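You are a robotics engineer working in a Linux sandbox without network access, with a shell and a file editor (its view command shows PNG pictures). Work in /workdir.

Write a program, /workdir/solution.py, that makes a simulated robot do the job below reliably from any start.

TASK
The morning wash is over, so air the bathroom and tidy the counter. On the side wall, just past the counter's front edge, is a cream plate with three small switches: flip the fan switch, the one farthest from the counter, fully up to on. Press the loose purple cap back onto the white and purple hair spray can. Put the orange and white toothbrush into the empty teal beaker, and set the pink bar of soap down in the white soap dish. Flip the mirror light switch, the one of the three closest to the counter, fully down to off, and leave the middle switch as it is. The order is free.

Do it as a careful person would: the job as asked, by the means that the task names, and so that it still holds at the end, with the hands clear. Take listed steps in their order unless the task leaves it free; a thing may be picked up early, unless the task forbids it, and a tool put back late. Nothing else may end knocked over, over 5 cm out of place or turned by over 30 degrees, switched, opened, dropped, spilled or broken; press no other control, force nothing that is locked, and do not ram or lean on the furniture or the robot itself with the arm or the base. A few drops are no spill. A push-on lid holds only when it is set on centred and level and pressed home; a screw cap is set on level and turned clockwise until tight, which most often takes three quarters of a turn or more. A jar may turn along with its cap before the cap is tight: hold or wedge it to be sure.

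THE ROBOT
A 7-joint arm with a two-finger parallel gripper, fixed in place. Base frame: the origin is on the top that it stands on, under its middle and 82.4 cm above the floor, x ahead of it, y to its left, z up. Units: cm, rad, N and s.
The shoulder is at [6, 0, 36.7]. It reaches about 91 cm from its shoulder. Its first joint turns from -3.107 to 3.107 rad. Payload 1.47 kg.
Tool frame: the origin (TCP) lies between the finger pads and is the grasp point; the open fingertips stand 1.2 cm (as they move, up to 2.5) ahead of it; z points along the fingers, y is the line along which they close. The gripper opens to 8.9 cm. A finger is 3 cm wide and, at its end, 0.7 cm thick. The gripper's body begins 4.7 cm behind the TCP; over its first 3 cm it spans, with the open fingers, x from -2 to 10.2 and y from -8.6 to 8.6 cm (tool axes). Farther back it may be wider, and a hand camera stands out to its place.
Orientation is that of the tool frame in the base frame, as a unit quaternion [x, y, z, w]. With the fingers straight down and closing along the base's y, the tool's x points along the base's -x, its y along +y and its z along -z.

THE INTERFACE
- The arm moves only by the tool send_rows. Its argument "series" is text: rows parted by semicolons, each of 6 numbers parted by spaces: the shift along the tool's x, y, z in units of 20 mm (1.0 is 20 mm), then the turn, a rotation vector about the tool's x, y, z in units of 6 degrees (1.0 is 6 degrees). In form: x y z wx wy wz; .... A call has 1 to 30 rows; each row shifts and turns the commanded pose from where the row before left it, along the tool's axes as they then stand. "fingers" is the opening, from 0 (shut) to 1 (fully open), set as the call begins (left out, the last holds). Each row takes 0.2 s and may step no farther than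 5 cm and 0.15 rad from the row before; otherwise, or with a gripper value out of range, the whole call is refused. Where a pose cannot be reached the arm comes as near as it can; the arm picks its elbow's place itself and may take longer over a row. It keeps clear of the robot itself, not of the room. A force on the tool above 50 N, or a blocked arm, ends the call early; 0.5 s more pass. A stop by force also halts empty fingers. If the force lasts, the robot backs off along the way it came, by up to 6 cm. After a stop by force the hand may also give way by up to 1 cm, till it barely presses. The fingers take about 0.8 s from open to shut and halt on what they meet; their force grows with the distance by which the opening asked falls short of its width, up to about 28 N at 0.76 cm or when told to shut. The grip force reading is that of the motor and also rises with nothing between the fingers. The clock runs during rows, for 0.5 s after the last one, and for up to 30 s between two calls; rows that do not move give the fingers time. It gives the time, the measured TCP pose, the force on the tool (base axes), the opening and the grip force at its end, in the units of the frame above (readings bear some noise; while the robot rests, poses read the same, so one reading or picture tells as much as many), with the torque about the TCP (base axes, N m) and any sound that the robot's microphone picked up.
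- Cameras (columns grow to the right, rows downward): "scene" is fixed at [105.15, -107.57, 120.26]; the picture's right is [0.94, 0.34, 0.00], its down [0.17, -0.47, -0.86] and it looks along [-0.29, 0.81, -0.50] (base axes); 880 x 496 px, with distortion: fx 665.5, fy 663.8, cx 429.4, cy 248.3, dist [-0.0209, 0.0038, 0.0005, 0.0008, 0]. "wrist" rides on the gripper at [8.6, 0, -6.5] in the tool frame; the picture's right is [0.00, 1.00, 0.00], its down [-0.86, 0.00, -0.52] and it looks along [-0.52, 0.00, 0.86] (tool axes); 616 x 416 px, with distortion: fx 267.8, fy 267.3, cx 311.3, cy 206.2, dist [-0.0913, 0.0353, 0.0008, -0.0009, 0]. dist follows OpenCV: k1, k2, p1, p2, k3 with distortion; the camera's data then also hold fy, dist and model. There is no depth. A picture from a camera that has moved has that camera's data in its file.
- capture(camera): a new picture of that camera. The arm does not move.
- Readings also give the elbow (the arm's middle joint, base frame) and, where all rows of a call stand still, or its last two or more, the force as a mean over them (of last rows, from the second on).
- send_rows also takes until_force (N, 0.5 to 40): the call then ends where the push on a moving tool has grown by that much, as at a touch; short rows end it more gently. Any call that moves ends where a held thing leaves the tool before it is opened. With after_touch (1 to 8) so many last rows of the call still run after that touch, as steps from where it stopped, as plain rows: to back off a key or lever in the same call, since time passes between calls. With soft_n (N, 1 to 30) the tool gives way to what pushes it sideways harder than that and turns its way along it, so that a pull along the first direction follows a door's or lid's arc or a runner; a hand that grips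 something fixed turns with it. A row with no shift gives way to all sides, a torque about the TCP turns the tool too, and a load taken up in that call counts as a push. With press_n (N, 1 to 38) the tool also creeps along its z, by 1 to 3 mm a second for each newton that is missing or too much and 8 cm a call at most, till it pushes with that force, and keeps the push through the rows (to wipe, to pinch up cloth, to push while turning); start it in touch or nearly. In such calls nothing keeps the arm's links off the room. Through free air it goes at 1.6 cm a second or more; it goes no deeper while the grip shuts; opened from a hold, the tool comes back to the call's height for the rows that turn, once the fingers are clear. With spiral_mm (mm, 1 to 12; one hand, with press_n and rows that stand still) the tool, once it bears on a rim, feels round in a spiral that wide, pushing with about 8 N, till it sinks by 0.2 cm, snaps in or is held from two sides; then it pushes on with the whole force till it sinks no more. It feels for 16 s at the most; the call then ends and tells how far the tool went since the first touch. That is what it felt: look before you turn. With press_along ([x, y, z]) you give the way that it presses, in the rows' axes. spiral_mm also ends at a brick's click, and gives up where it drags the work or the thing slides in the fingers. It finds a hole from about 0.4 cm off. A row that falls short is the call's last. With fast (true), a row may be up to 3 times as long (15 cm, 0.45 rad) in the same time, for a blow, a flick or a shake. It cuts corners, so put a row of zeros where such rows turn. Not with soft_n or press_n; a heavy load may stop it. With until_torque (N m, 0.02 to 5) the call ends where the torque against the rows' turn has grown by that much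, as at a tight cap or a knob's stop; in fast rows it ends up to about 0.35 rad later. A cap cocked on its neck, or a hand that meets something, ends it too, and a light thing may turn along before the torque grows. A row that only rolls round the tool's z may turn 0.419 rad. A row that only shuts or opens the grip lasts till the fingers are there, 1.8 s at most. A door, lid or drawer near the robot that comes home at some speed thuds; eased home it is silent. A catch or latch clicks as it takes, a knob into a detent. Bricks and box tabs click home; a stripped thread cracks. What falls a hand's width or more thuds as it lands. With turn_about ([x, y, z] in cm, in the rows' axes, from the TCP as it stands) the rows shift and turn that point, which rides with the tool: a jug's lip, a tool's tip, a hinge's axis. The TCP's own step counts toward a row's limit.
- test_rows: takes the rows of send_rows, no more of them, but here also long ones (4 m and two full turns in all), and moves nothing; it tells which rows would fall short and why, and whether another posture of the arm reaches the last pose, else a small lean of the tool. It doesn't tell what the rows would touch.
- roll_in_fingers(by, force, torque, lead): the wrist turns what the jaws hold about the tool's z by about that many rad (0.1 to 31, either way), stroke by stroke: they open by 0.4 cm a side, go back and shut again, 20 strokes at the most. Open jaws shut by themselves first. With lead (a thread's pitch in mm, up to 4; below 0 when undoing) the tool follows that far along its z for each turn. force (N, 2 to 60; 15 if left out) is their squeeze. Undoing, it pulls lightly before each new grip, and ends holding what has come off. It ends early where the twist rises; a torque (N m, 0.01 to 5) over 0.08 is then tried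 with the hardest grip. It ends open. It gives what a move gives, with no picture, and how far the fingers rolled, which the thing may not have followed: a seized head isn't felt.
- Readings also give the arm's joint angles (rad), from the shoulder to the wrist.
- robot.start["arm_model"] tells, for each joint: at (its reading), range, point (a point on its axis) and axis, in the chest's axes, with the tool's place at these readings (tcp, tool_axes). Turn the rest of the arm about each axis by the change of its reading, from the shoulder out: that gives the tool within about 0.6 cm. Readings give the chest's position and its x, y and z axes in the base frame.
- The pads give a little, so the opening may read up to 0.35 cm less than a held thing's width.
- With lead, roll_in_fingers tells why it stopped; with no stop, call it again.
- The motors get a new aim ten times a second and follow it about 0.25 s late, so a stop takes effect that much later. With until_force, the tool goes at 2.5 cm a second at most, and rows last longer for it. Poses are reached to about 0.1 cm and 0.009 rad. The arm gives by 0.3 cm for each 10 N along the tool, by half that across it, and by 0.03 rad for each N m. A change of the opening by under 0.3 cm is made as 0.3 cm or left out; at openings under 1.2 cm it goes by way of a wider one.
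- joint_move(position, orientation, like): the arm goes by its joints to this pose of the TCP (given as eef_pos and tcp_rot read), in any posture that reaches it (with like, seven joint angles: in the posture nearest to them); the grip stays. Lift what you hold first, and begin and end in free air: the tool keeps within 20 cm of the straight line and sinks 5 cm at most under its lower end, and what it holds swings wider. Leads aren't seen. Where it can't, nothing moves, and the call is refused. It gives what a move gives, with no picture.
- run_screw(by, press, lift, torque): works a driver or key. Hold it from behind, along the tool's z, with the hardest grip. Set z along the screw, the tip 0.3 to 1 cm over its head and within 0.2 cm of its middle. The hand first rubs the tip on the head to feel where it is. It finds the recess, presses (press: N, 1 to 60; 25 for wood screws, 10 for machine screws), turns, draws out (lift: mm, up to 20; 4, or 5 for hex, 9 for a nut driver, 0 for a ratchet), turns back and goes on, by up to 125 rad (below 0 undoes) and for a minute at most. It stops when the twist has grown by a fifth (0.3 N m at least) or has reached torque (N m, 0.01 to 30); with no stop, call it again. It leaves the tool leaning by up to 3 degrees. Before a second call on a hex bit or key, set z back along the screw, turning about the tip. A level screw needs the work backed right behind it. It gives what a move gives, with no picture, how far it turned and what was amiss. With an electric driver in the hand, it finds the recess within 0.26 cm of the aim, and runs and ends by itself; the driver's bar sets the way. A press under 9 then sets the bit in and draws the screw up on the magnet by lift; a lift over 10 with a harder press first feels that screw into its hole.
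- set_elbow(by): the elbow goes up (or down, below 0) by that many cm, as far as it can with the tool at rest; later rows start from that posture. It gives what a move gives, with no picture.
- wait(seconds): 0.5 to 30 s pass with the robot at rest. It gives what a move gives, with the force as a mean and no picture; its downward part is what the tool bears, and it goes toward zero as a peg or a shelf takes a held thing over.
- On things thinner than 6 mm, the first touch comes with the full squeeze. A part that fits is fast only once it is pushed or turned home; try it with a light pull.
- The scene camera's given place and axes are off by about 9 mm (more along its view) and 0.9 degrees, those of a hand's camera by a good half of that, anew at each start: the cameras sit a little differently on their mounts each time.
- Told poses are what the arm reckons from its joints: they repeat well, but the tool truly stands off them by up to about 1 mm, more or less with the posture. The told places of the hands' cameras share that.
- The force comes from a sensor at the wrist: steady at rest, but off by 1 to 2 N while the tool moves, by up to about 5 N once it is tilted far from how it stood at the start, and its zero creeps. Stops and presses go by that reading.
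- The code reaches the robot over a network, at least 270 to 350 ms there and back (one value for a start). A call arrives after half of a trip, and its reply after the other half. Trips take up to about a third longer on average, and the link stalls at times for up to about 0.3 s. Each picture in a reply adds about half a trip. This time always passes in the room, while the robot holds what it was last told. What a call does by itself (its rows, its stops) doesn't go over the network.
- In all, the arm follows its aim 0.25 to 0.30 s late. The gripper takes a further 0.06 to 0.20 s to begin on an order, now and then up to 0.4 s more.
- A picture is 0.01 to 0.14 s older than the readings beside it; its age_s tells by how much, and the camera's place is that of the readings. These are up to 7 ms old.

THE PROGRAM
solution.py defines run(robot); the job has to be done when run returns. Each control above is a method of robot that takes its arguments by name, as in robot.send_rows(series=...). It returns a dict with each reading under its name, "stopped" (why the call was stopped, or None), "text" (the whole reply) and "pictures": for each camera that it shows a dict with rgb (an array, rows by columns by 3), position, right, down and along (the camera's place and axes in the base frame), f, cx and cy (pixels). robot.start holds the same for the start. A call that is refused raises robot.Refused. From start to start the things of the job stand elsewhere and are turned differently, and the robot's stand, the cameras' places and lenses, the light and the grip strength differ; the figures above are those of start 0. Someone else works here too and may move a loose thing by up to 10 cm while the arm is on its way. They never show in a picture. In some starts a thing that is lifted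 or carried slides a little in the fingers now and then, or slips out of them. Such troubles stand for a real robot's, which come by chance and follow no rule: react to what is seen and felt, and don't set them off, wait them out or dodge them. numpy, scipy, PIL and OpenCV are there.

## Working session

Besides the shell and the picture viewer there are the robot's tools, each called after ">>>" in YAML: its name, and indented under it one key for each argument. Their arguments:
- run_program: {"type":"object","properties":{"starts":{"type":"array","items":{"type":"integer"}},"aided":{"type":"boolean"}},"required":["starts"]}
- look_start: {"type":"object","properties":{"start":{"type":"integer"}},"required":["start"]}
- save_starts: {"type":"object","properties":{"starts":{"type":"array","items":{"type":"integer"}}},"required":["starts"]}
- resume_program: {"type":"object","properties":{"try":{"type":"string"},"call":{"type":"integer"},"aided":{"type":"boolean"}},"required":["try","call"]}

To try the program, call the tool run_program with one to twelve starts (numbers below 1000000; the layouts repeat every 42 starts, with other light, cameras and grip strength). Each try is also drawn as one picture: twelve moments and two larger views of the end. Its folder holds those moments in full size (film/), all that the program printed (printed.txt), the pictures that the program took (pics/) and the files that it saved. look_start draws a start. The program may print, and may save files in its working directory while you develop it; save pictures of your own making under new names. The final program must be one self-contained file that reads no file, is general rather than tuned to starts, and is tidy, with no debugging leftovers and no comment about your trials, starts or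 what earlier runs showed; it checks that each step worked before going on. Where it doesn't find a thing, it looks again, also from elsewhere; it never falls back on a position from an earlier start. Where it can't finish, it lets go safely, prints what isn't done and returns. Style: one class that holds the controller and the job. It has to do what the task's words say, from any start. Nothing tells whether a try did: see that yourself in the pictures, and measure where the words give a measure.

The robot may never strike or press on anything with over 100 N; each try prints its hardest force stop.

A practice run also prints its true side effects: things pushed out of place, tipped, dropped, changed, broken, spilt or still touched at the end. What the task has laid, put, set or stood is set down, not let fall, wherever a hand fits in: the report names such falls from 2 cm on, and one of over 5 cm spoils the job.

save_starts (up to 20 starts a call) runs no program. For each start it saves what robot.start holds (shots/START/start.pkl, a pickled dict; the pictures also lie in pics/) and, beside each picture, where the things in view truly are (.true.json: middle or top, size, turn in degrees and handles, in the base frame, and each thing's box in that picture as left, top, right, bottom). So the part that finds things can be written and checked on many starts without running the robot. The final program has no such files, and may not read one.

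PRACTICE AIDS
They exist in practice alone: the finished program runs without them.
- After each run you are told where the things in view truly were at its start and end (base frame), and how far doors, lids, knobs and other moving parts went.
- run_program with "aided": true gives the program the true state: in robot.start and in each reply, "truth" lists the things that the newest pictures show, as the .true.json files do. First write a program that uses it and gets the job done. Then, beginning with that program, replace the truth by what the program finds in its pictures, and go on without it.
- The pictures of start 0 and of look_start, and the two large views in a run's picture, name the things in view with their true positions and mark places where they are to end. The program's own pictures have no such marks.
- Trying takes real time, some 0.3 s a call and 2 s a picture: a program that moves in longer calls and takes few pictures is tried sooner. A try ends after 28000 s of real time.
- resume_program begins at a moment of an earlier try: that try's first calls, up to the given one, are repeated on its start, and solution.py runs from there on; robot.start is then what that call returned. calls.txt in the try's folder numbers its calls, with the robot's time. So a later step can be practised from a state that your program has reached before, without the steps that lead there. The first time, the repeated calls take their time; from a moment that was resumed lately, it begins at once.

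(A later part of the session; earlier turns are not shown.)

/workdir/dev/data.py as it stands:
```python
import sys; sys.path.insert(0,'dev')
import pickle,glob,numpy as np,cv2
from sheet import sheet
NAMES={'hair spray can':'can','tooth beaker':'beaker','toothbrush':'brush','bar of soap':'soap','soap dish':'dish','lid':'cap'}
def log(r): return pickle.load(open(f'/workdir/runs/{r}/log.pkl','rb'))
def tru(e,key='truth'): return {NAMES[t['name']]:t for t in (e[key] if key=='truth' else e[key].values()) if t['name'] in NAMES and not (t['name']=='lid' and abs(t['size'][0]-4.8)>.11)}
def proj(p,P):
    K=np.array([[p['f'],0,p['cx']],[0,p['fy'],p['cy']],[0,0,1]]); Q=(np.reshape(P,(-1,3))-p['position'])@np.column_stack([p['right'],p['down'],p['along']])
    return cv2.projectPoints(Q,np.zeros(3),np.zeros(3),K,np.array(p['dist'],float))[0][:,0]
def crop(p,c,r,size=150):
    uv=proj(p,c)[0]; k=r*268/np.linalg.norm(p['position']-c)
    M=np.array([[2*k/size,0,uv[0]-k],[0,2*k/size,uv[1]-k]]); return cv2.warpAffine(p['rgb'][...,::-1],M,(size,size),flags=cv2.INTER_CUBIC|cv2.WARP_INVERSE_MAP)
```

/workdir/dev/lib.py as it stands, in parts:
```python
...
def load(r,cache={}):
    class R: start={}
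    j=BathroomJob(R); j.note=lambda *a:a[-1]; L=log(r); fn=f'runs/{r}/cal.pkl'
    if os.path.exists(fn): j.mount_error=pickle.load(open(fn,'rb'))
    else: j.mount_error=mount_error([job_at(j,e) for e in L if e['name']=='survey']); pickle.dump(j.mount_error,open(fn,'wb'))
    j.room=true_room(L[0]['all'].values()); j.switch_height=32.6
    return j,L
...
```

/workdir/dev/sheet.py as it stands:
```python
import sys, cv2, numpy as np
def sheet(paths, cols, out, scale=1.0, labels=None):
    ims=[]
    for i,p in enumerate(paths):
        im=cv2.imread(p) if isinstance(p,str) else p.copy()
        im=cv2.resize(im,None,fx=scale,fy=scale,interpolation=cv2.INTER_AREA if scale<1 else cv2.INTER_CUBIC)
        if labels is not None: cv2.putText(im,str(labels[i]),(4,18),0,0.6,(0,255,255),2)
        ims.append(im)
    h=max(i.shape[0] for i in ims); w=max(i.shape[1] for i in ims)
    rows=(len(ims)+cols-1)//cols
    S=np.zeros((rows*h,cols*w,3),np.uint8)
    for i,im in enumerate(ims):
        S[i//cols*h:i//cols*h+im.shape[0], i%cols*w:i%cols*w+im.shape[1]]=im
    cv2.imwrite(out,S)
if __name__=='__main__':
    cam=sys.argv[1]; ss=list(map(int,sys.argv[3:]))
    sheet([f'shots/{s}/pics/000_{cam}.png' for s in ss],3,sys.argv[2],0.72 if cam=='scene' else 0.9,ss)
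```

```bash
cd /workdir; cat src/e_job.py
```

```text
    # ---- Taking and setting down ----

    def check_plan(self, planned):
        """Look, and make sure that no thing stands clearly elsewhere than was planned for."""
        self.look()
        for name, (p, R) in planned.items():
            now = self.nearest_alike(name, self.things[name], R) if name in self.things else None
            if now is None or np.linalg.norm(now[0] - p) > 1.0 or np.linalg.norm(turn_between(R, now[1])) > 0.2:
                raise Setback(f"the {name} is no longer where it was")

    def come_down(self, name, start, hold):
        """Bring the tool to just over its hold on a thing, looking on the way down. Gives the thing's pose."""
        planned = dict(self.things)
        self.travel(raised(compose(start, hold), CRUISE))
        for height in (9.0, 4.0, 1.0):
            self.check_plan(planned)
            start = self.nearest_alike(name, self.things[name], start[1])
            p, R = raised(compose(start, hold), height)
            self.move((p * FLAT + self.tool[0][2] * UP, R), (p, R))
        return start

    def touch_down(self, pose, touch=3.0):
        """Go down to a pose, and a little beyond, till something bears the tool. Gives how far over it that was."""
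        if self.tool[0][2] < pose[0][2] + 1.4 or not self.glide(raised(pose, 1.2), pace=0.4, touch=touch + 1):
            self.glide(raised(pose, -1.2), pace=0.12, touch=touch)
        return self.tool[0][2] - pose[0][2]

    def take(self, name, start, hold):
        self.set_gap(APPROACH_GAP[name])
        start = self.come_down(name, start, hold)
        if name != "brush":
            self.move(compose(start, hold))
        elif abs(self.note("touch", self.touch_down(compose(start, hold)))) > 0.6:
            raise Setback("the fingers did not get down to the counter beside the brush")
        self.set_gap(0)
        self.note("gap", self.gap)
        if not HELD_GAP[name][0] < self.gap < HELD_GAP[name][1]:
            self.set_gap(APPROACH_GAP[name])
            raise Setback(f"the fingers missed the {name}")
        self.held = name
        del self.things[name]
        self.grip = compose(invert(self.tool), start)[0] * [1, 0, 1], hold[1].T

    def tool_for(self, goal):
        """The tool's pose that puts the held thing at the goal."""
        return compose(goal, invert(self.grip))

    def let_go(self, load=None):
        """Open the fingers a little, leave the thing where it is and rise.

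        With load, the upward force on the tool as it carried the thing, make sure that nothing clings to them.
        """
        name, self.held = self.held, None
        self.things[name] = compose(self.tool, self.grip)
        self.set_gap(RELEASE_GAP[name])
        p, R = self.tool
        for gap in (6.4, 5.8, 6.9) if load is not None else ():
            self.glide(raised((p, R), 1.6), pace=0.3)
            if self.note("relief", self.rest(1.5)[2] - load) > 0.2:
                break
            self.touch_down((p, R))
            self.set_gap(gap)
        if name == "brush" and self.things[name][1][2, 0] > 0.7:
            self.glide((p - 4.5 * R[:, 2] + 2 * UP, R), pace=0.5, touch=6)
        self.rise()

    def set_down(self, goal):
        """Carry the held thing to a pose on the bare counter and leave it there."""
        planned = dict(self.things)
        self.travel(raised(self.tool_for(goal), CRUISE))
        for height in (9.0, 3.0):
            self.check_plan(planned)
            self.move(raised(self.tool_for(goal), height))
        if self.note("down", self.touch_down(self.tool_for(goal))) > 2.5:
            raise Setback(f"the {self.held} met something over the counter")
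        self.let_go()

    def free_hand(self):
        """Lay whatever the hand holds on a free spot of the counter."""
        if self.held:
            spots = self.free_spots(self.held)
            cost = self.handling(self.held, self.things, spots, stacked([invert(self.grip)]))[0]
            if not np.isfinite(cost).any():
                raise Setback(f"there is no spot to lay the {self.held} down")
            self.set_down(picked(spots, cost.argmin()))

    # ---- The moves that a plan is made of ----

    def lay_down(self, name, start, hold, goal):
        self.take(name, start, hold)
        self.set_down(goal)

    def slide(self, name, start, hold, goal):
        self.take(name, start, hold)
        self.nudged.add(name)
        self.move(raised(self.tool, 0.5), raised(self.tool_for(goal), 0.5), pace=0.3, touch=10)
        self.touch_down(self.tool_for(goal))
        self.let_go()

    def push(self, name, start, hold, goal):
        self.set_gap(0)
        pose, shift = compose(self.come_down(name, start, hold), hold), goal[0] - start[0]
        if name == "dish":
            self.touch_down(pose)
            self.nudged.add(name)
            self.bear_down((self.tool[0] + shift, self.tool[1]))
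        else:
            self.move(pose)
            p, R = self.tool
            slack = self.clearance(*stacked([self.tool]), finger_balls(0), {name: self.things[name]}, floor=False)[0]
            self.glide((p + shift + slack * unit(shift), R), pace=0.4, touch=6)
            self.glide((self.tool[0] - unit(shift), R), pace=0.4, touch=6)
        self.things[name] = goal
        self.rise()

    def put_home(self, name, start, hold, _):
        self.take(name, start, hold)
        for tries_left in (2, 1, 0):
            try:
                load = self.bring_home(name)
                break
            except Setback as setback:
                self.note("again", str(setback))
                if not self.held or not tries_left or not self.find(HOME[name]):
                    raise
                self.find_missing()
        if name == "cap":
            self.press_cap(load)
        self.let_go(load if name == "soap" else None)

    def bring_home(self, name):
        """Carry the held thing over its home and lower it till the home bears it.

        Gives the upward force on the tool as it was just before.
        """
        planned, home = dict(self.things), HOME[name]
        if home not in planned:
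            raise Setback(f"the {home} is not to be seen")
        cost = self.handling(name, planned, self.homes(name, planned), stacked([invert(self.grip)]), True)[0]
        if not np.isfinite(cost.min()):
            raise Setback(f"the {name} can't be brought to the {home} as it is held")

        def over_home(height):
            return raised(self.tool_for(picked(self.homes(name, self.things), cost.argmin())), height)

        self.travel(over_home(CRUISE - CAP_SEAT * (name == "cap")))
        for height in {"cap": (4.5, 4.5), "soap": (9.0, 4.0, 4.0), "brush": (11.5, 11.5)}[name]:
            self.check_plan(planned)
            self.move(over_home(self.tool[0][2] - over_home(0)[0][2]), over_home(height))
        load = self.rest(1.5)[2]
        off = self.seat_cap(over_home(0)) if name == "cap" else self.touch_down(over_home(0), 2.5)
        if not -0.6 < self.note("off", off) < 0.95:
            raise Setback(f"the {name} did not come to rest in its place")
        if name == "brush":
            self.check_plan({home: planned[home]})
        return load

    def seat_cap(self, pose):
        """Lower the cap over the can's top. Gives how far over the pose it comes to rest.

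        Where its rim lands on the can instead, the torque tells on which side, and the cap is moved that way.
        """
        for _ in range(7):
            force, torque = self.rest(1.0), np.array(self.reading["wrist_torque"])
            off = self.touch_down(pose, 2.5)
            if not 0.95 < off < 4:
                break
            push = self.bear_down(*[self.tool] * 8) - force
            rim = self.tool[1] @ self.grip[0]
            twist = 100 * (np.array(self.reading["wrist_torque"]) - torque) - np.cross(rim, push)
            self.note("rim", off, np.cross(UP, twist) / push[2])
            pose = pose[0] + unit(np.cross(UP, twist)) * (0.3 if off < 2.6 else 0.7), pose[1]
            self.glide(raised(self.tool, 1.0), pace=0.3)
            self.move(raised(pose, off + 1.0), pace=0.2)
        return off

    def press_cap(self, load):
        """Press the cap home; once it is fast, the can comes along when the cap is lifted a little."""
        for push in (16, 23, 30):
            self.glide(raised(self.tool, -3), pace=0.15, touch=push)
            self.glide(raised(self.tool, 1.2), pace=0.2)
            self.cap_locked = self.note("weight", load - self.rest(1.5)[2]) > 0.55
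            self.touch_down(raised(self.tool, -0.6), 2.5)
            if self.cap_locked:
                return
        raise Setback("the cap did not lock on the can")

    # ---- The switches ----

    def lever_push(self, lever, way):
        """The tool's pose that has the shut fingers' edge on a level with the lever's pivot; None if out of reach."""
        origin, axes = self.room
        spot = origin + axes @ [-1.5, SWITCH_PITCH * lever, self.switch_height]
        yaw, pitch = grid(np.linspace(0, 1, 6), np.linspace(0, 0.32, 5))
        R = pointing(heading(axes) + yaw * wrap(bearing(spot) - heading(axes)), np.pi / 2 - pitch)
        p = spot - R @ [1.5 * way, 0, fingertip(0)]
        corners = np.array([(x, y, fingertip(0)) for x in (-1.5, 1.5) for y in (-0.7, 0.7)])
        room = -((p[:, None] + corners @ R.transpose(0, 2, 1) - origin) @ axes[:, 0]).max(1)
        cost = postures(p + 2 * UP, R, 121)[1] + postures(p - 2 * UP, R, 121)[1] - 4 * room
        return picked((p, R), cost.argmin()) if np.isfinite(cost.min()) else None

    def push_lever(self, pose, way):
        back = -unit(pose[1][:, 2] * FLAT)
        p, R = raised(pose, -1.9 * way)
        self.set_gap(0)
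        self.travel((p + 8 * back, R))
        self.move((p + 2.5 * back, R))
        self.glide((p, R), pace=0.3, touch=8)
        self.glide(raised(pose, 0.3 * way), pace=0.12, touch=8)
        p = self.tool[0] - 0.3 * way * UP
        self.glide((p + 4 * back, R), pace=0.6)
        self.glide((p + 14 * back, R))

    def graze_lever(self, lever, way, aside):
        """Flip a lever that only the outer corner of a fingertip reaches, with the arm at full stretch."""
        origin, axes = self.room
        self.set_gap(5.2)
        corner = np.array([-1.5, self.gap / 2 + 0.6, fingertip(self.gap)])
        off_axis = corner * FLAT
        line = unit((HAND[2] + corner[2]) * UP + unit(off_axis) * (np.linalg.norm(off_axis) - HAND[0]))
        toward = unit((origin + axes @ [-2.05, SWITCH_PITCH * lever + aside, 0] - SHOULDER) * FLAT)

        def stretched(height, distance):
            rise = self.switch_height + way * height - SHOULDER[2]
            ray = toward * np.sqrt(distance ** 2 - rise ** 2) + rise * UP
            R = frame(ray, UP - axes[:, 1]) @ frame(line, np.array([1.0, 0, 0])).T
            return SHOULDER + ray - R @ corner, R

        self.travel(stretched(-2.0, 86))
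        self.glide(*[stretched(-2.0, d) for d in (90, 92, 93, 93.6)], pace=0.6)
        for _ in range(5):
            self.glide(stretched(-2.0, FULL_STRETCH + 0.1), pace=0.07)
            if np.linalg.norm(compose(self.tool, (corner, np.eye(3)))[0] - SHOULDER) > FULL_STRETCH - 0.02:
                break
        self.note("stretch", np.linalg.norm(compose(self.tool, (corner, np.eye(3)))[0] - SHOULDER))
        self.glide(*[stretched(h, FULL_STRETCH + 0.1) for h in np.linspace(-1.9, 0.8, 25)], touch=15)
        self.glide(*[stretched(0.8, d) for d in (93, 90, 84, 76)])

    # ---- The job ----

    def flip(self, lever, way):
        """Flip the lever numbered 1 (nearest the counter) or -1 (farthest from it) up (1) or down (-1)."""
        for aside in (0.6, 0.85, 0.35, 0.6, 1.1, 0.1):
            if self.lever_state(lever) == way:
                return
            pose = self.lever_push(lever, way)
            if pose is None:
                self.graze_lever(lever, way, aside)
            else:
                self.push_lever(pose, way)
        raise Setback("the lever did not go over")

    def is_home(self, name):
        (p, R), home = self.things[name], self.things[HOME[name]]
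        along, across, up = abs((p - home[0]) @ home[1])
        if name == "soap":
            return up > 0.5 and along < 1.6 and across < 1.2 and abs(R[:, 0] @ home[1][:, 1]) < 0.35
        return up > 5 and (name != "cap" or self.cap_locked)

    def put_away(self, name):
        """Bring a thing to its home, making room first where that is needed, and see that it is there."""
        for _ in range(5):
            self.find_missing()
            for needed in (name, HOME[name]):
                if needed not in self.things:
                    self.lost.discard(needed)
                    raise Setback(f"the {needed} is not to be seen")
            if self.is_home(name):
                self.stowed.add(name)
                return
            move, moved, *how = self.plan(name)
            move(moved, *how)
            self.find(moved)
        raise Setback(f"the {name} is not in its place")

    def attempt(self, step, *arguments, tries=6):
        """Do a step, starting it anew after a setback. Gives the last setback if it can't be done."""
        for _ in range(tries):
            try:
                self.free_hand()
                return step(*arguments)
            except Setback as setback:
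                trouble = self.note("SETBACK", str(setback))
                with contextlib.suppress(Setback):
                    self.rise()
        return trouble

    def drop_off(self):
        """As a last resort, leave what the hand holds on whatever lies under it."""
        with contextlib.suppress(Setback):
            if self.held:
                self.glide((self.tool[0] * FLAT, self.tool[1]), pace=0.3, touch=3)
                self.let_go()

    def run(self):
        steps = {"the mirror light is not switched off": (self.flip, 1, -1),
                 "the fan is not switched on": (self.flip, -1, 1),
                 "the soap is not in its dish": (self.put_away, "soap"),
                 "the cap is not on the can": (self.put_away, "cap"),
                 "the toothbrush is not in the beaker": (self.put_away, "brush")}
        lost = self.attempt(self.survey, tries=2)
        troubles = {undone: lost or self.attempt(*step) for undone, step in steps.items()}
        if self.attempt(self.rise, tries=2):
            self.drop_off()
        report = [f"Not done: {undone}: {trouble}." for undone, trouble in troubles.items() if trouble]
        print("\n".join(report) or "The job is done.")


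def run(robot):
    BathroomJob(robot).run()
```

```bash
cd /workdir; for s in 14 17 21 57 4 32; do echo "=== $s"; grep -nE "SETBACK|again|T MOVED|T held|no view" runs/029_start$s/notes.txt | grep -vE "T held .* \[ ?-?0\.[0-2][0-9]* +-?0\.[0-2][0-9]* +-?0\.[0-2]" | cut -c1-170; done
```

```text
=== 14
55:217 T MOVED soap [-8.8  6.6  0. ] tilt 0 tcp [-14.44   8.54  22.51]
74:272 T held soap [-0.12  0.02  0.49] 4.93
82:279 T held soap [-0.1  -0.02  0.44] 4.86
90:284 T held soap [-0.11 -0.03  0.4 ] 4.84
100:316 T MOVED soap [ 0.2 -0.3 -3.6] tilt 0 tcp [-5.11 -3.1  17.99]
144:408 T MOVED cap [ 0.1  0.  -4.7] tilt 0 tcp [-2.65 -5.    4.87]
173:448 again the brush slipped out of the fingers
174:448 SETBACK the brush slipped out of the fingers
214:528 T held brush [-0.02 -0.    0.1 ] 1.92
220:528 again the beaker is no longer where it was
233:551 T held brush [-0.33  0.05  0.36] -0.16
239:560 T held brush [-0.21 -0.    0.32] 3.55
245:566 T held brush [-0.47 -0.07  0.34] 3.55
252:584 T held brush [-0.56 -0.01  0.26] 3.53
258:607 T MOVED brush [ 0.8  0.  -0.9] tilt 61 tcp [-2.56 -5.31 14.11]
=== 17
51:204 T held soap [ 0.03 -0.01 -0.  ] -0.15
58:211 T held soap [ 0.07 -0.04  0.  ] -0.24
67:238 T MOVED soap [ 0.1  0.  -9.1] tilt 0 tcp [-5.94 -0.08 13.36]
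93:257 T MOVED soap [4.6 7.5 0. ] tilt 0 tcp [ 0.08 -0.12  5.39]
102:257 SETBACK the soap is no longer where it was
135:312 again the robot refused a move (it found no way there; nothing moved)
156:373 T MOVED soap [ 0.   0.  -3.9] tilt 0 tcp [-0.09  5.79 17.7 ]
196:467 T MOVED cap [ 0.4  0.  -4.6] tilt 0 tcp [-5.18 -0.06  4.95]
236:558 T MOVED brush [ 1.1  0.3 -0.8] tilt 62 tcp [-5.    0.02 14.21]
=== 21
71:226 T held soap [-0.03 -0.05 -0.  ] 0.77
81:259 T MOVED soap [ 0.  0. -4.] tilt 0 tcp [-0.76 -0.09 18.98]
124:353 T MOVED cap [ 0.2  0.1 -4.6] tilt 0 tcp [-5.37  0.01  5.01]
151:377 SETBACK the hand met something on its way
186:463 T MOVED brush [ 0.   0.  -9.1] tilt 0 tcp [-5.1   2.91 14.08]
215:511 T held brush [-0.15 -0.    0.08] 0.59
231:553 T MOVED brush [ 1.1 -0.1 -0.8] tilt 61 tcp [-4.99  0.05 14.17]
=== 57
131:247 SETBACK the soap is no longer where it was
150:295 T held soap [ 0.55 -0.04 -0.3 ] 3.82
158:303 T held soap [ 0.54 -0.04 -0.28] 3.67
166:308 T held soap [ 0.49  0.06 -0.33] 3.82
176:344 T MOVED soap [-0.5  0.1 -4. ] tilt 0 tcp [-6.12  2.81 17.64]
200:358 SETBACK the cap is no longer where it was
221:383 SETBACK the beaker is no longer where it was
269:539 T MOVED cap [-0.6 -0.7 -4.5] tilt 0 tcp [-3.33  4.2   5.1 ]
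299:588 T held brush [ 0.31  0.25 -0.06] 0.32
309:613 T held brush [ 0.32  0.18 -0.07] 0.21
315:632 T MOVED brush [ 1.7 -0.3 -0.8] tilt 62 tcp [-4.48  2.6  14.2 ]
=== 4
46:174 T MOVED soap [-1.4 -8.9  0. ] tilt 0 tcp [0.   0.11 5.46]
52:174 SETBACK the soap is no longer where it was
74:246 T MOVED soap [1.8 3.8 0. ] tilt 0 tcp [ 1.85 15.18 21.46]
117:343 T MOVED soap [ 0.1  0.1 -4. ] tilt 0 tcp [ 3.04  5.23 17.56]
155:436 T MOVED cap [ 0.1  0.  -4.6] tilt 0 tcp [-5.45  0.08  5.02]
199:530 T MOVED brush [ 0.5  0.9 -0.8] tilt 62 tcp [-5.78  0.88 14.2 ]
=== 32
50:200 again the robot refused a move (it found no way there; nothing moved)
51:200 no view dish the robot refused a move (it found no way there; nothing moved)
52:200 no view dish the robot refused a move (it found no way there; nothing moved)
53:200 no view dish the robot refused a move (it found no way there; nothing moved)
54:200 no view dish the robot refused a move (it found no way there; nothing moved)
55:200 no view dish the robot refused a move (it found no way there; nothing moved)
56:200 no view dish the robot refused a move (it found no way there; nothing moved)
57:200 no view dish the robot refused a move (it found no way there; nothing moved)
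58:200 SETBACK the robot refused a move (it found no way there; nothing moved)
59:200 SETBACK the robot refused a move (it found no way there; nothing moved)
60:200 SETBACK the robot refused a move (it found no way there; nothing moved)
61:213 T held soap [0.17 0.   0.03] 0.8
78:253 T MOVED soap [-0.1  0.  -9. ] tilt 0 tcp [-0.41 -0.18 11.34]
110:299 T held soap [-0.    0.05 -0.05] 0.88
126:338 T MOVED soap [ 0.1  0.  -4. ] tilt 0 tcp [ 0.47 -0.71 18.94]
239:482 T MOVED cap [-0.1  0.  -4.6] tilt 0 tcp [ 0.25 -5.77  4.95]
286:576 T MOVED brush [-1.1  0.1 -0.8] tilt 62 tcp [-3.73 -4.84 14.18]
```

```bash
cd /workdir; echo "--- 57"; sed -n '100,135p;190,225p' runs/029_start57/notes.txt | cut -c1-150; echo "--- 14"; sed -n '205,235p' runs/029_start14/notes.txt | cut -c1-150; echo '--- 21';  sed -n '135,155p' runs/029_start21/notes.txt | cut -c1-150
```

```text
--- 57
218 pic 24 find
218 look cap 0.97 1.0 [0.45 0.6  0.  ]
218 look can 0.72 1.0 [ 0.   -0.05  0.  ]
218 look beaker 0.83 1.0 [0.55 0.7  0.  ]
218 T err can 1.05 beaker 0.69 soap 1.05 cap 0.51
218 search dish 0.0 0.38 1.0
223 pic 25 find
223 look cap 0.76 1.0 [-1.25  0.1   0.  ]
223 look can 1.13 0.18 [-0.75 -0.2   0.  ]
223 T err can 1.05 beaker 0.69 soap 1.05 cap 1.05
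223 search dish 0.0 0.78 1.0
229 pic 26 find
229 look cap 0.83 1.0 [ 0.8 -0.7  0. ]
229 look can 0.79 0.58 [-0.5 -0.4  0. ]
229 look beaker 0.72 1.0 [-0.55 -0.7   0.  ]
229 look dish 0.82 0.7 [ 0.45 -0.4   0.  ]
229 T err can 1.05 beaker 0.42 soap 1.05 dish 0.36 cap 0.24
229 orange 0.0
229 search brush 0.0 0.99 1.0
229 plan soap put_home soap 0.6
239 pic 27 check_plan
239 look soap 0.91 0.66 [-1.15  0.65  0.  ]
239 look dish 0.0 0.0 [0. 0. 0.]
239 look brush 0.0 0.0 [0. 0. 0.]
239 T err can 1.05 beaker 0.42 brush 0.86 soap 1.05 dish 0.36 cap 0.24
247 pic 28 check_plan
247 look can 0.0 0.0 [0. 0. 0.]
247 look soap 0.86 1.0 [-1.15  0.65  0.  ]
247 look dish 0.0 0.0 [0. 0. 0.]
247 look brush 0.0 0.0 [0. 0. 0.]
247 T err can 1.05 beaker 0.42 brush 0.86 soap 0.79 dish 0.36 cap 0.24
247 SETBACK the soap is no longer where it was
254 plan soap put_home soap 0.67
259 pic 29 check_plan
259 look soap 0.96 0.57 [0.   0.05 0.  ]
259 look brush 0.0 0.0 [0. 0. 0.]
351 look beaker 0.69 1.0 [0.4 0.3 0. ]
351 look dish 0.81 0.65 [ 0.4  -0.05  0.  ]
351 T err can 0.90 beaker 0.42 brush 1.08 soap 0.34 dish 0.21 cap 0.29
358 pic 37 check_plan
358 look cap 0.76 1.0 [ 0.15 -0.2   0.  ]
358 look can 1.03 0.4 [-0.5  -0.15  0.  ]
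358 look beaker 0.53 1.0 [0.45 0.7  0.  ]
358 look dish 0.78 0.41 [ 0.5 -0.6  0. ]
358 look brush 0.97 0.44 [ 0.95 -0.3   0.  ]
358 T err can 0.90 brush 1.08 soap 0.34 dish 0.21 cap 0.43
358 SETBACK the cap is no longer where it was
369 pic 38 find
369 look cap 0.94 1.0 [0.   0.15 0.  ]
369 look can 0.81 1.0 [0.15 0.   0.  ]
369 look dish 0.99 0.4 [ 0.65 -0.1   0.  ]
369 T err can 1.03 brush 1.08 soap 0.34 dish 0.21 cap 0.42
369 search beaker 0.0 0.74 1.0
369 plan cap put_home cap 0.09
376 pic 39 check_plan
376 look cap 0.93 1.0 [-0.1  0.   0. ]
376 look can 0.83 1.0 [-0.1  0.   0. ]
376 look dish 0.75 0.64 [ 0.5  -0.05  0.  ]
376 look beaker 0.65 1.0 [-0.1   0.05  0.  ]
376 T err can 0.94 beaker 0.47 brush 1.08 soap 0.34 dish 0.21 cap 0.32
383 pic 40 check_plan
383 look cap 0.65 1.0 [ 0.15 -0.1   0.  ]
383 look can 1.01 0.39 [-0.85 -0.25  0.  ]
383 look dish 0.78 0.41 [ 0.55 -0.6   0.  ]
383 look brush 1.0 0.44 [ 0.95 -0.35  0.  ]
383 look beaker 0.51 1.0 [-0.4   0.15  0.  ]
383 T err can 0.94 brush 1.08 soap 0.34 dish 0.21 cap 0.32
383 SETBACK the beaker is no longer where it was
393 pic 41 find
393 look cap 0.96 1.0 [0.15 0.05 0.  ]
393 look can 0.77 1.0 [0.1 0.  0. ]
393 look dish 0.95 0.41 [ 0.7  -0.15  0.  ]
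--- 14
504 look dish 0.0 0.0 [0. 0. 0.]
504 T err can 0.11 beaker 0.15 soap 0.02 dish 0.02 cap 0.11
510 T held brush [-0.06 -0.01  0.07] 1.43
510 pic 36 check_plan
510 look beaker 0.0 0.0 [0. 0. 0.]
510 look can 0.0 0.0 [0. 0. 0.]
510 look dish 0.0 0.0 [0. 0. 0.]
510 T err can 0.11 beaker 0.15 soap 0.02 dish 0.02 cap 0.11
528 off 0.03
528 T held brush [-0.02 -0.    0.1 ] 1.92
528 pic 37 check_plan
528 look beaker 0.47 0.48 [ 0.25 -0.4   0.  ]
528 look can 0.0 0.0 [0. 0. 0.]
528 look dish 0.0 0.0 [0. 0. 0.]
528 T err can 0.11 soap 0.02 dish 0.02 cap 0.11
528 again the beaker is no longer where it was
543 T held brush [-0.12  0.01  0.23] -0.66
543 pic 38 find
543 look can 0.0 0.0 [0. 0. 0.]
543 look dish 1.11 0.15 [0.   0.05 0.  ]
543 T err can 0.11 soap 0.02 dish 0.02 cap 0.11
543 search beaker 0.0 0.13 1.0
547 T held brush [-0.07 -0.09  0.27] 1.57
547 pic 39 find
547 look can 0.0 0.0 [0. 0. 0.]
547 look dish 0.99 0.66 [0.25 0.15 0.  ]
547 T err can 0.11 soap 0.02 dish 0.02 cap 0.11
547 search beaker 0.0 0.21 1.0
551 T held brush [-0.33  0.05  0.36] -0.16
551 pic 40 find
551 look can 0.0 0.0 [ 0.  -0.4  0. ]
--- 21
360 look can 0.0 0.0 [0. 0. 0.]
360 look dish 0.95 0.34 [ 0.15 -0.1   0.  ]
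360 look brush 1.05 0.97 [-0.1  -0.05  0.  ]
360 T err can 0.04 beaker 0.09 brush 0.10 soap 0.17 dish 0.08 cap 0.04
367 pic 25 check_plan
367 look beaker 0.84 0.95 [ 0.05 -0.15  0.  ]
367 look can 0.0 0.0 [0. 0. 0.]
367 look dish 1.07 0.08 [0.35 0.3  0.  ]
367 look brush 1.05 1.0 [0.15 0.   0.  ]
367 T err can 0.04 beaker 0.15 brush 0.09 soap 0.17 dish 0.08 cap 0.04
373 pic 26 check_plan
373 look beaker 0.73 0.51 [0.1 0.  0. ]
373 look can 0.0 0.0 [0. 0. 0.]
373 look dish 1.11 0.05 [0.  0.3 0. ]
373 look brush 0.97 1.0 [0.05 0.05 0.  ]
373 T err can 0.04 beaker 0.15 brush 0.12 soap 0.17 dish 0.08 cap 0.04
377 SETBACK the hand met something on its way
384 plan brush lay_down brush 1.32
393 pic 27 check_plan
393 look beaker 0.94 1.0 [0.05 0.25 0.  ]
393 look can 0.0 0.0 [0. 0. 0.]
```

```bash
cd /workdir; cat dev/tr.sh dev/logsheet.py dev/lib.py; dev/tr.sh 029_start32 190 206 | cut -c1-200; dev/tr.sh 029_start17 300 316| cut -c1-200; dev/tr.sh 029_start21 368 380| cut -c1-220
```

```text
#!/bin/bash
# run t0 t1
awk -v a=$2 -v b=$3 '$2+0>=a && $2+0<=b' runs/$1/trace.txt | grep -v ' wait ' | sed -E "s/command<//; s/<genexpr><glide//; s/'until_force'/uf/; s/ +/ /g" | cut -c1-${4:-150}
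import sys; sys.path.insert(0,'dev')
import pickle,cv2
from sheet import sheet
L=pickle.load(open(f'runs/{sys.argv[1]}/log.pkl','rb')); a,b=map(int,sys.argv[2:4]); sc=float(sys.argv[4]) if len(sys.argv)>4 else .6
I=list(range(a,min(b,len(L))))
sheet([L[i]['pic']['rgb'][...,::-1] for i in I],int(1900/616/sc),'view/a.png',sc,['%d %s %.0f'%(i,L[i]['name'],L[i]['t']) for i in I]); print(len(L))
import sys,time,pickle,glob; sys.path.insert(0,'dev')
import os
for _f in ('a_base','b_see'): exec(open(f'/workdir/src/{_f}.py').read())
if os.path.exists('/workdir/src/c2_look.py'): exec(''.join(open(f'/workdir/src/{f}.py').read() for f in ('c_arm','c2_look','d_plan','e_job')))
from sheet import sheet
from data import log,tru,NAMES
np.set_printoptions(precision=2,suppress=True,linewidth=170)
def true_room(T):
    f=[t for t in T if t['name']=='fan switch'][0]; Y=unit(f['axis']); X=np.cross(Y,UP); return (np.array(f['pivot'])+4.6*Y)*FLAT,np.column_stack([X,Y,UP])
RUNS=[f'023_start{s}' for s in (0,)]+[f'024_start{s}' for s in (10,11,14,17,22,32,40,36,6,21,12)]
def job_at(j,e):
    j.reading={'eef_pos':e['tool'][0],'tcp_rot':Rotation.from_matrix(e['tool'][1]).as_quat(),'opening':e['gap'],'joint angles':e['q'],'clock':e['t']}; j.held=e['held']; j.grip=e['grip']
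    return j.view_of(e['pic'])
def tpose(k,t):
    return np.array(t['centre'])*FLAT+t['foot_top_z'][0]*UP*(t['foot_top_z'][0]>.5),spin(2,0 if k in ROUND else np.radians(t['yaw']))
def load(r,cache={}):
    class R: start={}
    j=BathroomJob(R); j.note=lambda *a:a[-1]; L=log(r); fn=f'runs/{r}/cal.pkl'
    if os.path.exists(fn): j.mount_error=pickle.load(open(fn,'rb'))
    else: j.mount_error=mount_error([job_at(j,e) for e in L if e['name']=='survey']); pickle.dump(j.mount_error,open(fn,'wb'))
    j.room=true_room(L[0]['all'].values()); j.switch_height=32.6
    return j,L
def err(k,p,t):
    q=BathroomJob.nearest_alike(k,p,t[1]); return np.r_[(q[0]-t[0])[:2],np.degrees(wrap(heading(q[1])-heading(t[1])))]
def overlay(j,v,k,pose,size=300,things=None,r=None,edges=False):
    c=pose[0]+pose[1][:,2]*(SIZE[k][2]/2 if k in SIZE else 0); uv,d=project(v,c); h=(r or max(SIZE.get(k,(9,))[0]*1.3,SIZE.get(k,(0,0,0))[2]*.7))*268/max(d,5); z=size/2/h
    rgb=v.rgb[...,::-1].copy(); rgb[v.clear==0]//=2
    if edges: rgb[np.linalg.norm(edge_field(v,None,0),axis=-1)>.3]=(255,128,0)
    im=cv2.warpAffine(rgb,np.array([[z,0,size/2-z*uv[0]],[0,z,size/2-z*uv[1]]]),(size,size),flags=cv2.INTER_CUBIC)
    for P,n,col in j.marks(k,pose,v,things):
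        for p in (project(v,pose[0]+P@pose[1].T)[0]-uv)*z+size/2: cv2.circle(im,np.int32(p*16).tolist(),16,(0,255,0) if col else (0,0,255),-1,cv2.LINE_AA,4)
    return im
98 192 send {uf: 15} p[20.54 6.74 5.96] q[-0.19 0.68 -0.25 2.6 -2.23 -0.65 -0.35] F[ 2.5 -1.3 -1.4] g5.44 
100 197 send p[20.62 6.8 22.03] q[ 0.08 0.07 -0.43 2.64 -2.65 -1.01 0.29] F[ 2.1 -0.7 -1.3] g5.44 
102 200 swing<travel join p[42.19 13.1 24.6 ] q[ 0.17 -0.08 -0.33 2.65 -1.81 -0.51 -0.35] F[ 2.2 -1. -1.5] g5.44 
113 206 swing<travel join p[48.99 26. 30.98] q[ 0.36 -0.04 -0.07 2.64 -0.8 -0.44 -0.5 ] F[ 2.7 -1.3 -1.8] g5.44 
158 300 set_gap<take send {'fingers': 0.0} p[59.47 5.46 3. ] q[ 0.2 0.71 -0.1 2.18 -0.13 -0.06 0.31] F[-0.1 0.4 0. ] g5.43 
160 303 send {uf: 15} p[59.47 5.49 6. ] q[ 0.19 0.62 -0.1 2.21 -0.13 -0. 0.3 ] F[-0.1 0.4 -1.2] g5.43 
162 307 send p[59.49 5.55 22. ] q[ 0.17 0.2 -0.06 2.24 -0.1 0.39 0.25] F[-0.2 0.6 -1.2] g5.43 
164 310 swing<travel join p[49.49 10.9 25.39] q[ 0.1 -0.07 0.14 2.39 0.05 0.68 1.07] F[ 0. 0.3 -1. ] g5.43 
165 312 swing<travel join p[38.17 13.07 25.86] q[-0.18 -0.34 0.55 2.53 0.22 0.96 1.86] F[ 0.1 0.2 -0.9] g5.43 
167 315 swing<travel join p[27.23 17.08 24.03] q[ 0.7 -0.35 0.15 2.64 -0.2 1.12 2.51] F[ 0. 0.5 -0.6] g5.43 
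192 371 send {uf: 6} p[ 65.75 -11.97 6.82] q[-0.16 1.16 -0.06 0.95 0.04 1.39 -0.07] F[-0.1 0. 0.1] g2.77 
195 375 send {uf: 6} p[ 65.96 -11.94 5.92] q[-0.16 1.18 -0.06 0.95 0.04 1.36 -0.06] F[-0.4 -0.2 0.2] g2.77 stopped in row 6: the force on the tool cha
197 379 send {uf: 15} p[ 65.89 -11.86 8.9 ] q[-0.16 1.11 -0.06 0.98 0.04 1.4 -0.06] F[-0.2 -0.1 0.1] g2.77 
```

```bash
cd /workdir; for s in 14 17 26 21 12 57 4 32; do echo "=== $s"; grep -E "T room|^[0-9]+ room|lever" runs/029_start$s/notes.txt | grep -v pic| cut -c1-110; grep -m1 "T err" runs/029_start$s/notes.txt;  done; python3 - <<'E'
import pickle,numpy as np
from scipy.spatial.transform import Rotation as Ro
np.set_printoptions(precision=2,suppress=True)
for s in (14,17,26,21,12,57,4,32):
    L=pickle.load(open(f'runs/029_start{s}/log.pkl','rb')); m=L[-1]['mount']; print(s,m[0],np.degrees(Ro.from_matrix(m[1]).as_rotvec()),[e['name'] for e in L].count('survey'))
E
```

```text
=== 14
30 room 50.69 1.02 1.0
30 room 50.69 1.02 1.0
30 room 50.69 1.02 1.0
50 room 67.4 1.03 1.0
50 T room [ 0.3  -0.2   0.05] -0.0
71 lever 1.15 1.0 0.57 0.02 [-0.17  0.17  0.  ]
71 T room [ 0.13 -0.03  0.05] -0.0
112 lever 1.13 0.94 0.03 0.5 [-0.06  0.    0.12]
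112 T room [ 0.07 -0.03  0.17] -0.0
116 lever 1.12 0.94 0.01 0.49 [ 0.03 -0.03 -0.04]
116 T room [ 0.1  -0.06  0.13] -0.0
158 lever 1.11 0.94 0.53 -0.02 [-0.03 -0.03  0.  ]
158 T room [ 0.07 -0.09  0.13] -0.0
50 T err can 0.05 beaker 0.09 brush 0.08 soap 0.07 dish 0.08 cap 0.16
=== 17
28 room 54.89 0.97 1.0
28 room 54.89 0.97 1.0
28 room 54.89 0.97 1.0
50 room 60.37 1.03 1.0
50 T room [ 0.11 -0.19 -0.05] 0.1
70 lever 1.21 1.0 0.6 0.01 [0.04 0.04 0.04]
70 T room [ 0.15 -0.15 -0.01] 0.1
111 lever 1.17 1.0 0.02 0.56 [ 0.04 -0.    0.04]
111 T room [ 0.19 -0.15  0.03] 0.1
114 lever 1.17 1.0 -0.01 0.59 [-0.08  0.    0.  ]
114 T room [ 0.11 -0.15  0.03] 0.1
155 lever 1.15 0.98 0.56 0.01 [ 0.    0.   -0.04]
155 T room [ 0.11 -0.15 -0.01] 0.1
50 T err can 0.05 beaker 0.04 brush 0.09 soap 0.09 dish 0.23 cap 0.18
=== 26
29 room 66.18 1.08 1.0
29 room 66.18 1.08 1.0
29 room 66.18 1.08 1.0
51 room 81.96 1.11 1.0
51 T room [0.02 0.09 0.2 ] 0.2
72 lever 1.12 1.0 0.51 0.04 [ 0.04 -0.16  0.  ]
72 T room [ 0.06 -0.06  0.2 ] 0.2
118 lever 1.08 0.93 0.04 0.44 [0.1  0.16 0.04]
118 T room [0.16 0.09 0.24] 0.2
121 lever 1.07 0.96 -0.02 0.45 [-0.08 -0.03  0.08]
121 T room [0.07 0.07 0.32] 0.2
154 lever 1.05 0.94 0.54 -0.08 [ 0.    0.   -0.04]
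154 T room [0.07 0.07 0.28] 0.2
51 T err can 0.17 beaker 0.06 brush 0.15 soap 0.07 dish 0.22 cap 0.06
=== 21
30 room 52.51 1.03 1.0
30 room 52.51 1.03 1.0
30 room 52.51 1.03 1.0
52 room 61.57 1.05 1.0
52 T room [ 0.21 -0.15  0.  ] 0.1
72 lever 1.22 1.0 0.58 0.04 [-0.08  0.04  0.04]
72 T room [ 0.13 -0.11  0.04] 0.1
117 lever 1.17 0.94 0.07 0.55 [0.04 0.04 0.04]
117 T room [ 0.17 -0.07  0.08] 0.1
120 lever 1.17 0.96 -0.01 0.54 [-0.04 -0.04  0.  ]
120 T room [ 0.13 -0.11  0.08] 0.1
164 lever 1.16 0.96 0.57 -0.05 [ 0.04 -0.   -0.04]
164 T room [ 0.17 -0.11  0.04] 0.1
52 T err can 0.14 beaker 0.05 brush 0.02 soap 0.12 dish 0.05 cap 0.21
=== 12
32 room 56.0 1.03 1.0
32 room 56.0 1.03 1.0
32 room 56.0 1.03 1.0
55 room 66.7 1.01 1.0
55 T room [ 0.4  -0.05  0.05] 0.0
75 lever 1.19 1.0 0.62 -0.01 [-0.28  0.12  0.08]
75 T room [0.12 0.07 0.13] 0.0
117 lever 1.15 0.97 0.02 0.55 [0.   0.   0.04]
117 T room [0.12 0.07 0.17] 0.0
121 lever 1.18 1.0 -0.02 0.61 [ 0.04 -0.   -0.08]
121 T room [0.16 0.07 0.09] 0.0
165 lever 1.15 0.98 0.6 -0.05 [-0.04  0.    0.04]
165 T room [0.12 0.07 0.13] 0.0
55 T err can 0.10 beaker 0.11 brush 0.07 soap 0.05 dish 0.16 cap 0.10
=== 57
34 room 59.24 1.03 1.0
34 room 59.24 1.03 1.0
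34 room 59.24 1.03 1.0
54 room 65.85 1.05 1.0
54 T room [ 1.03 -0.14 -0.65] -0.2
74 lever 1.18 1.0 0.5 0.0 [0.17 0.   0.28]
74 T room [ 1.2  -0.14 -0.37] -0.2
118 lever 1.14 0.96 0.06 0.54 [0.   0.   0.08]
118 T room [ 1.2  -0.14 -0.29] -0.2
122 lever 1.14 0.97 -0.02 0.59 [-0.08 -0.23 -0.04]
122 T room [ 1.11 -0.36 -0.33] -0.2
157 lever 1.16 0.98 0.54 -0.06 [0.06 0.   0.04]
157 T room [ 1.17 -0.36 -0.29] -0.2
54 T err 
=== 4
28 room 51.96 0.96 1.0
28 room 51.96 0.96 1.0
28 room 51.96 0.96 1.0
51 room 67.64 0.98 1.0
51 T room [-0.04  0.12  0.1 ] 1.0
71 lever 1.17 1.0 0.46 0.07 [ 0.16 -0.08 -0.08]
71 T room [0.12 0.04 0.02] 1.0
110 lever 1.12 0.94 0.01 0.5 [-0.04 -0.04  0.08]
110 T room [ 0.08 -0.    0.1 ] 1.0
114 lever 1.11 0.99 -0.03 0.47 [-0.08  0.    0.  ]
114 T room [-0.  -0.   0.1] 1.0
148 lever 1.15 0.99 0.54 -0.07 [ 0.14  0.04 -0.04]
148 T room [0.14 0.04 0.06] 1.0
51 T err can 0.14 beaker 0.06 brush 0.11 soap 0.08 dish 0.13 cap 0.19
=== 32
30 room 58.21 1.04 1.04
30 room 58.21 1.04 1.04
30 room 58.21 1.04 1.04
50 room 67.19 1.05 1.04
50 T room [ 0.17 -0.06 -0.05] 0.1
73 lever 1.18 1.0 0.53 0.05 [ 0.    0.   -0.04]
73 T room [ 0.17 -0.06 -0.09] 0.1
118 lever 1.17 0.94 0.04 0.58 [ 0.06 -0.    0.08]
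118 T room [ 0.23 -0.06 -0.01] 0.1
122 lever 1.2 0.98 -0.03 0.59 [-0.06  0.   -0.04]
122 T room [ 0.17 -0.06 -0.05] 0.1
156 lever 1.19 0.98 0.58 0.01 [ 0.08 -0.03 -0.04]
156 T room [ 0.26 -0.09 -0.09] 0.1
50 T err can 0.10 beaker 0.08 brush 0.12 soap 0.10 dish 0.10 cap 0.20
14 [ 0.24  0.57 -0.37] [ 0.26 -0.34  0.31] 7
17 [ 0.2  -0.35  1.68] [-0.19  0.12 -0.35] 7
26 [0.35 0.45 0.34] [-0.44 -0.62 -0.05] 7
21 [0.13 0.23 0.44] [-0.31 -0.08 -0.01] 7
12 [ 0.02 -0.24  0.27] [-0.41 -0.11 -0.21] 7
57 [0.02 0.03 0.07] [-0.46 -0.08 -0.76] 8
4 [ 0.06 -0.06 -0.95] [0.15 0.41 0.06] 7
32 [-0.39  0.13  0.61] [-0.08 -0.31 -0.93] 7
```

```bash
cd /workdir; python3 dev/logsheet.py 029_start57 0 12 0.75
```

```text
55
```

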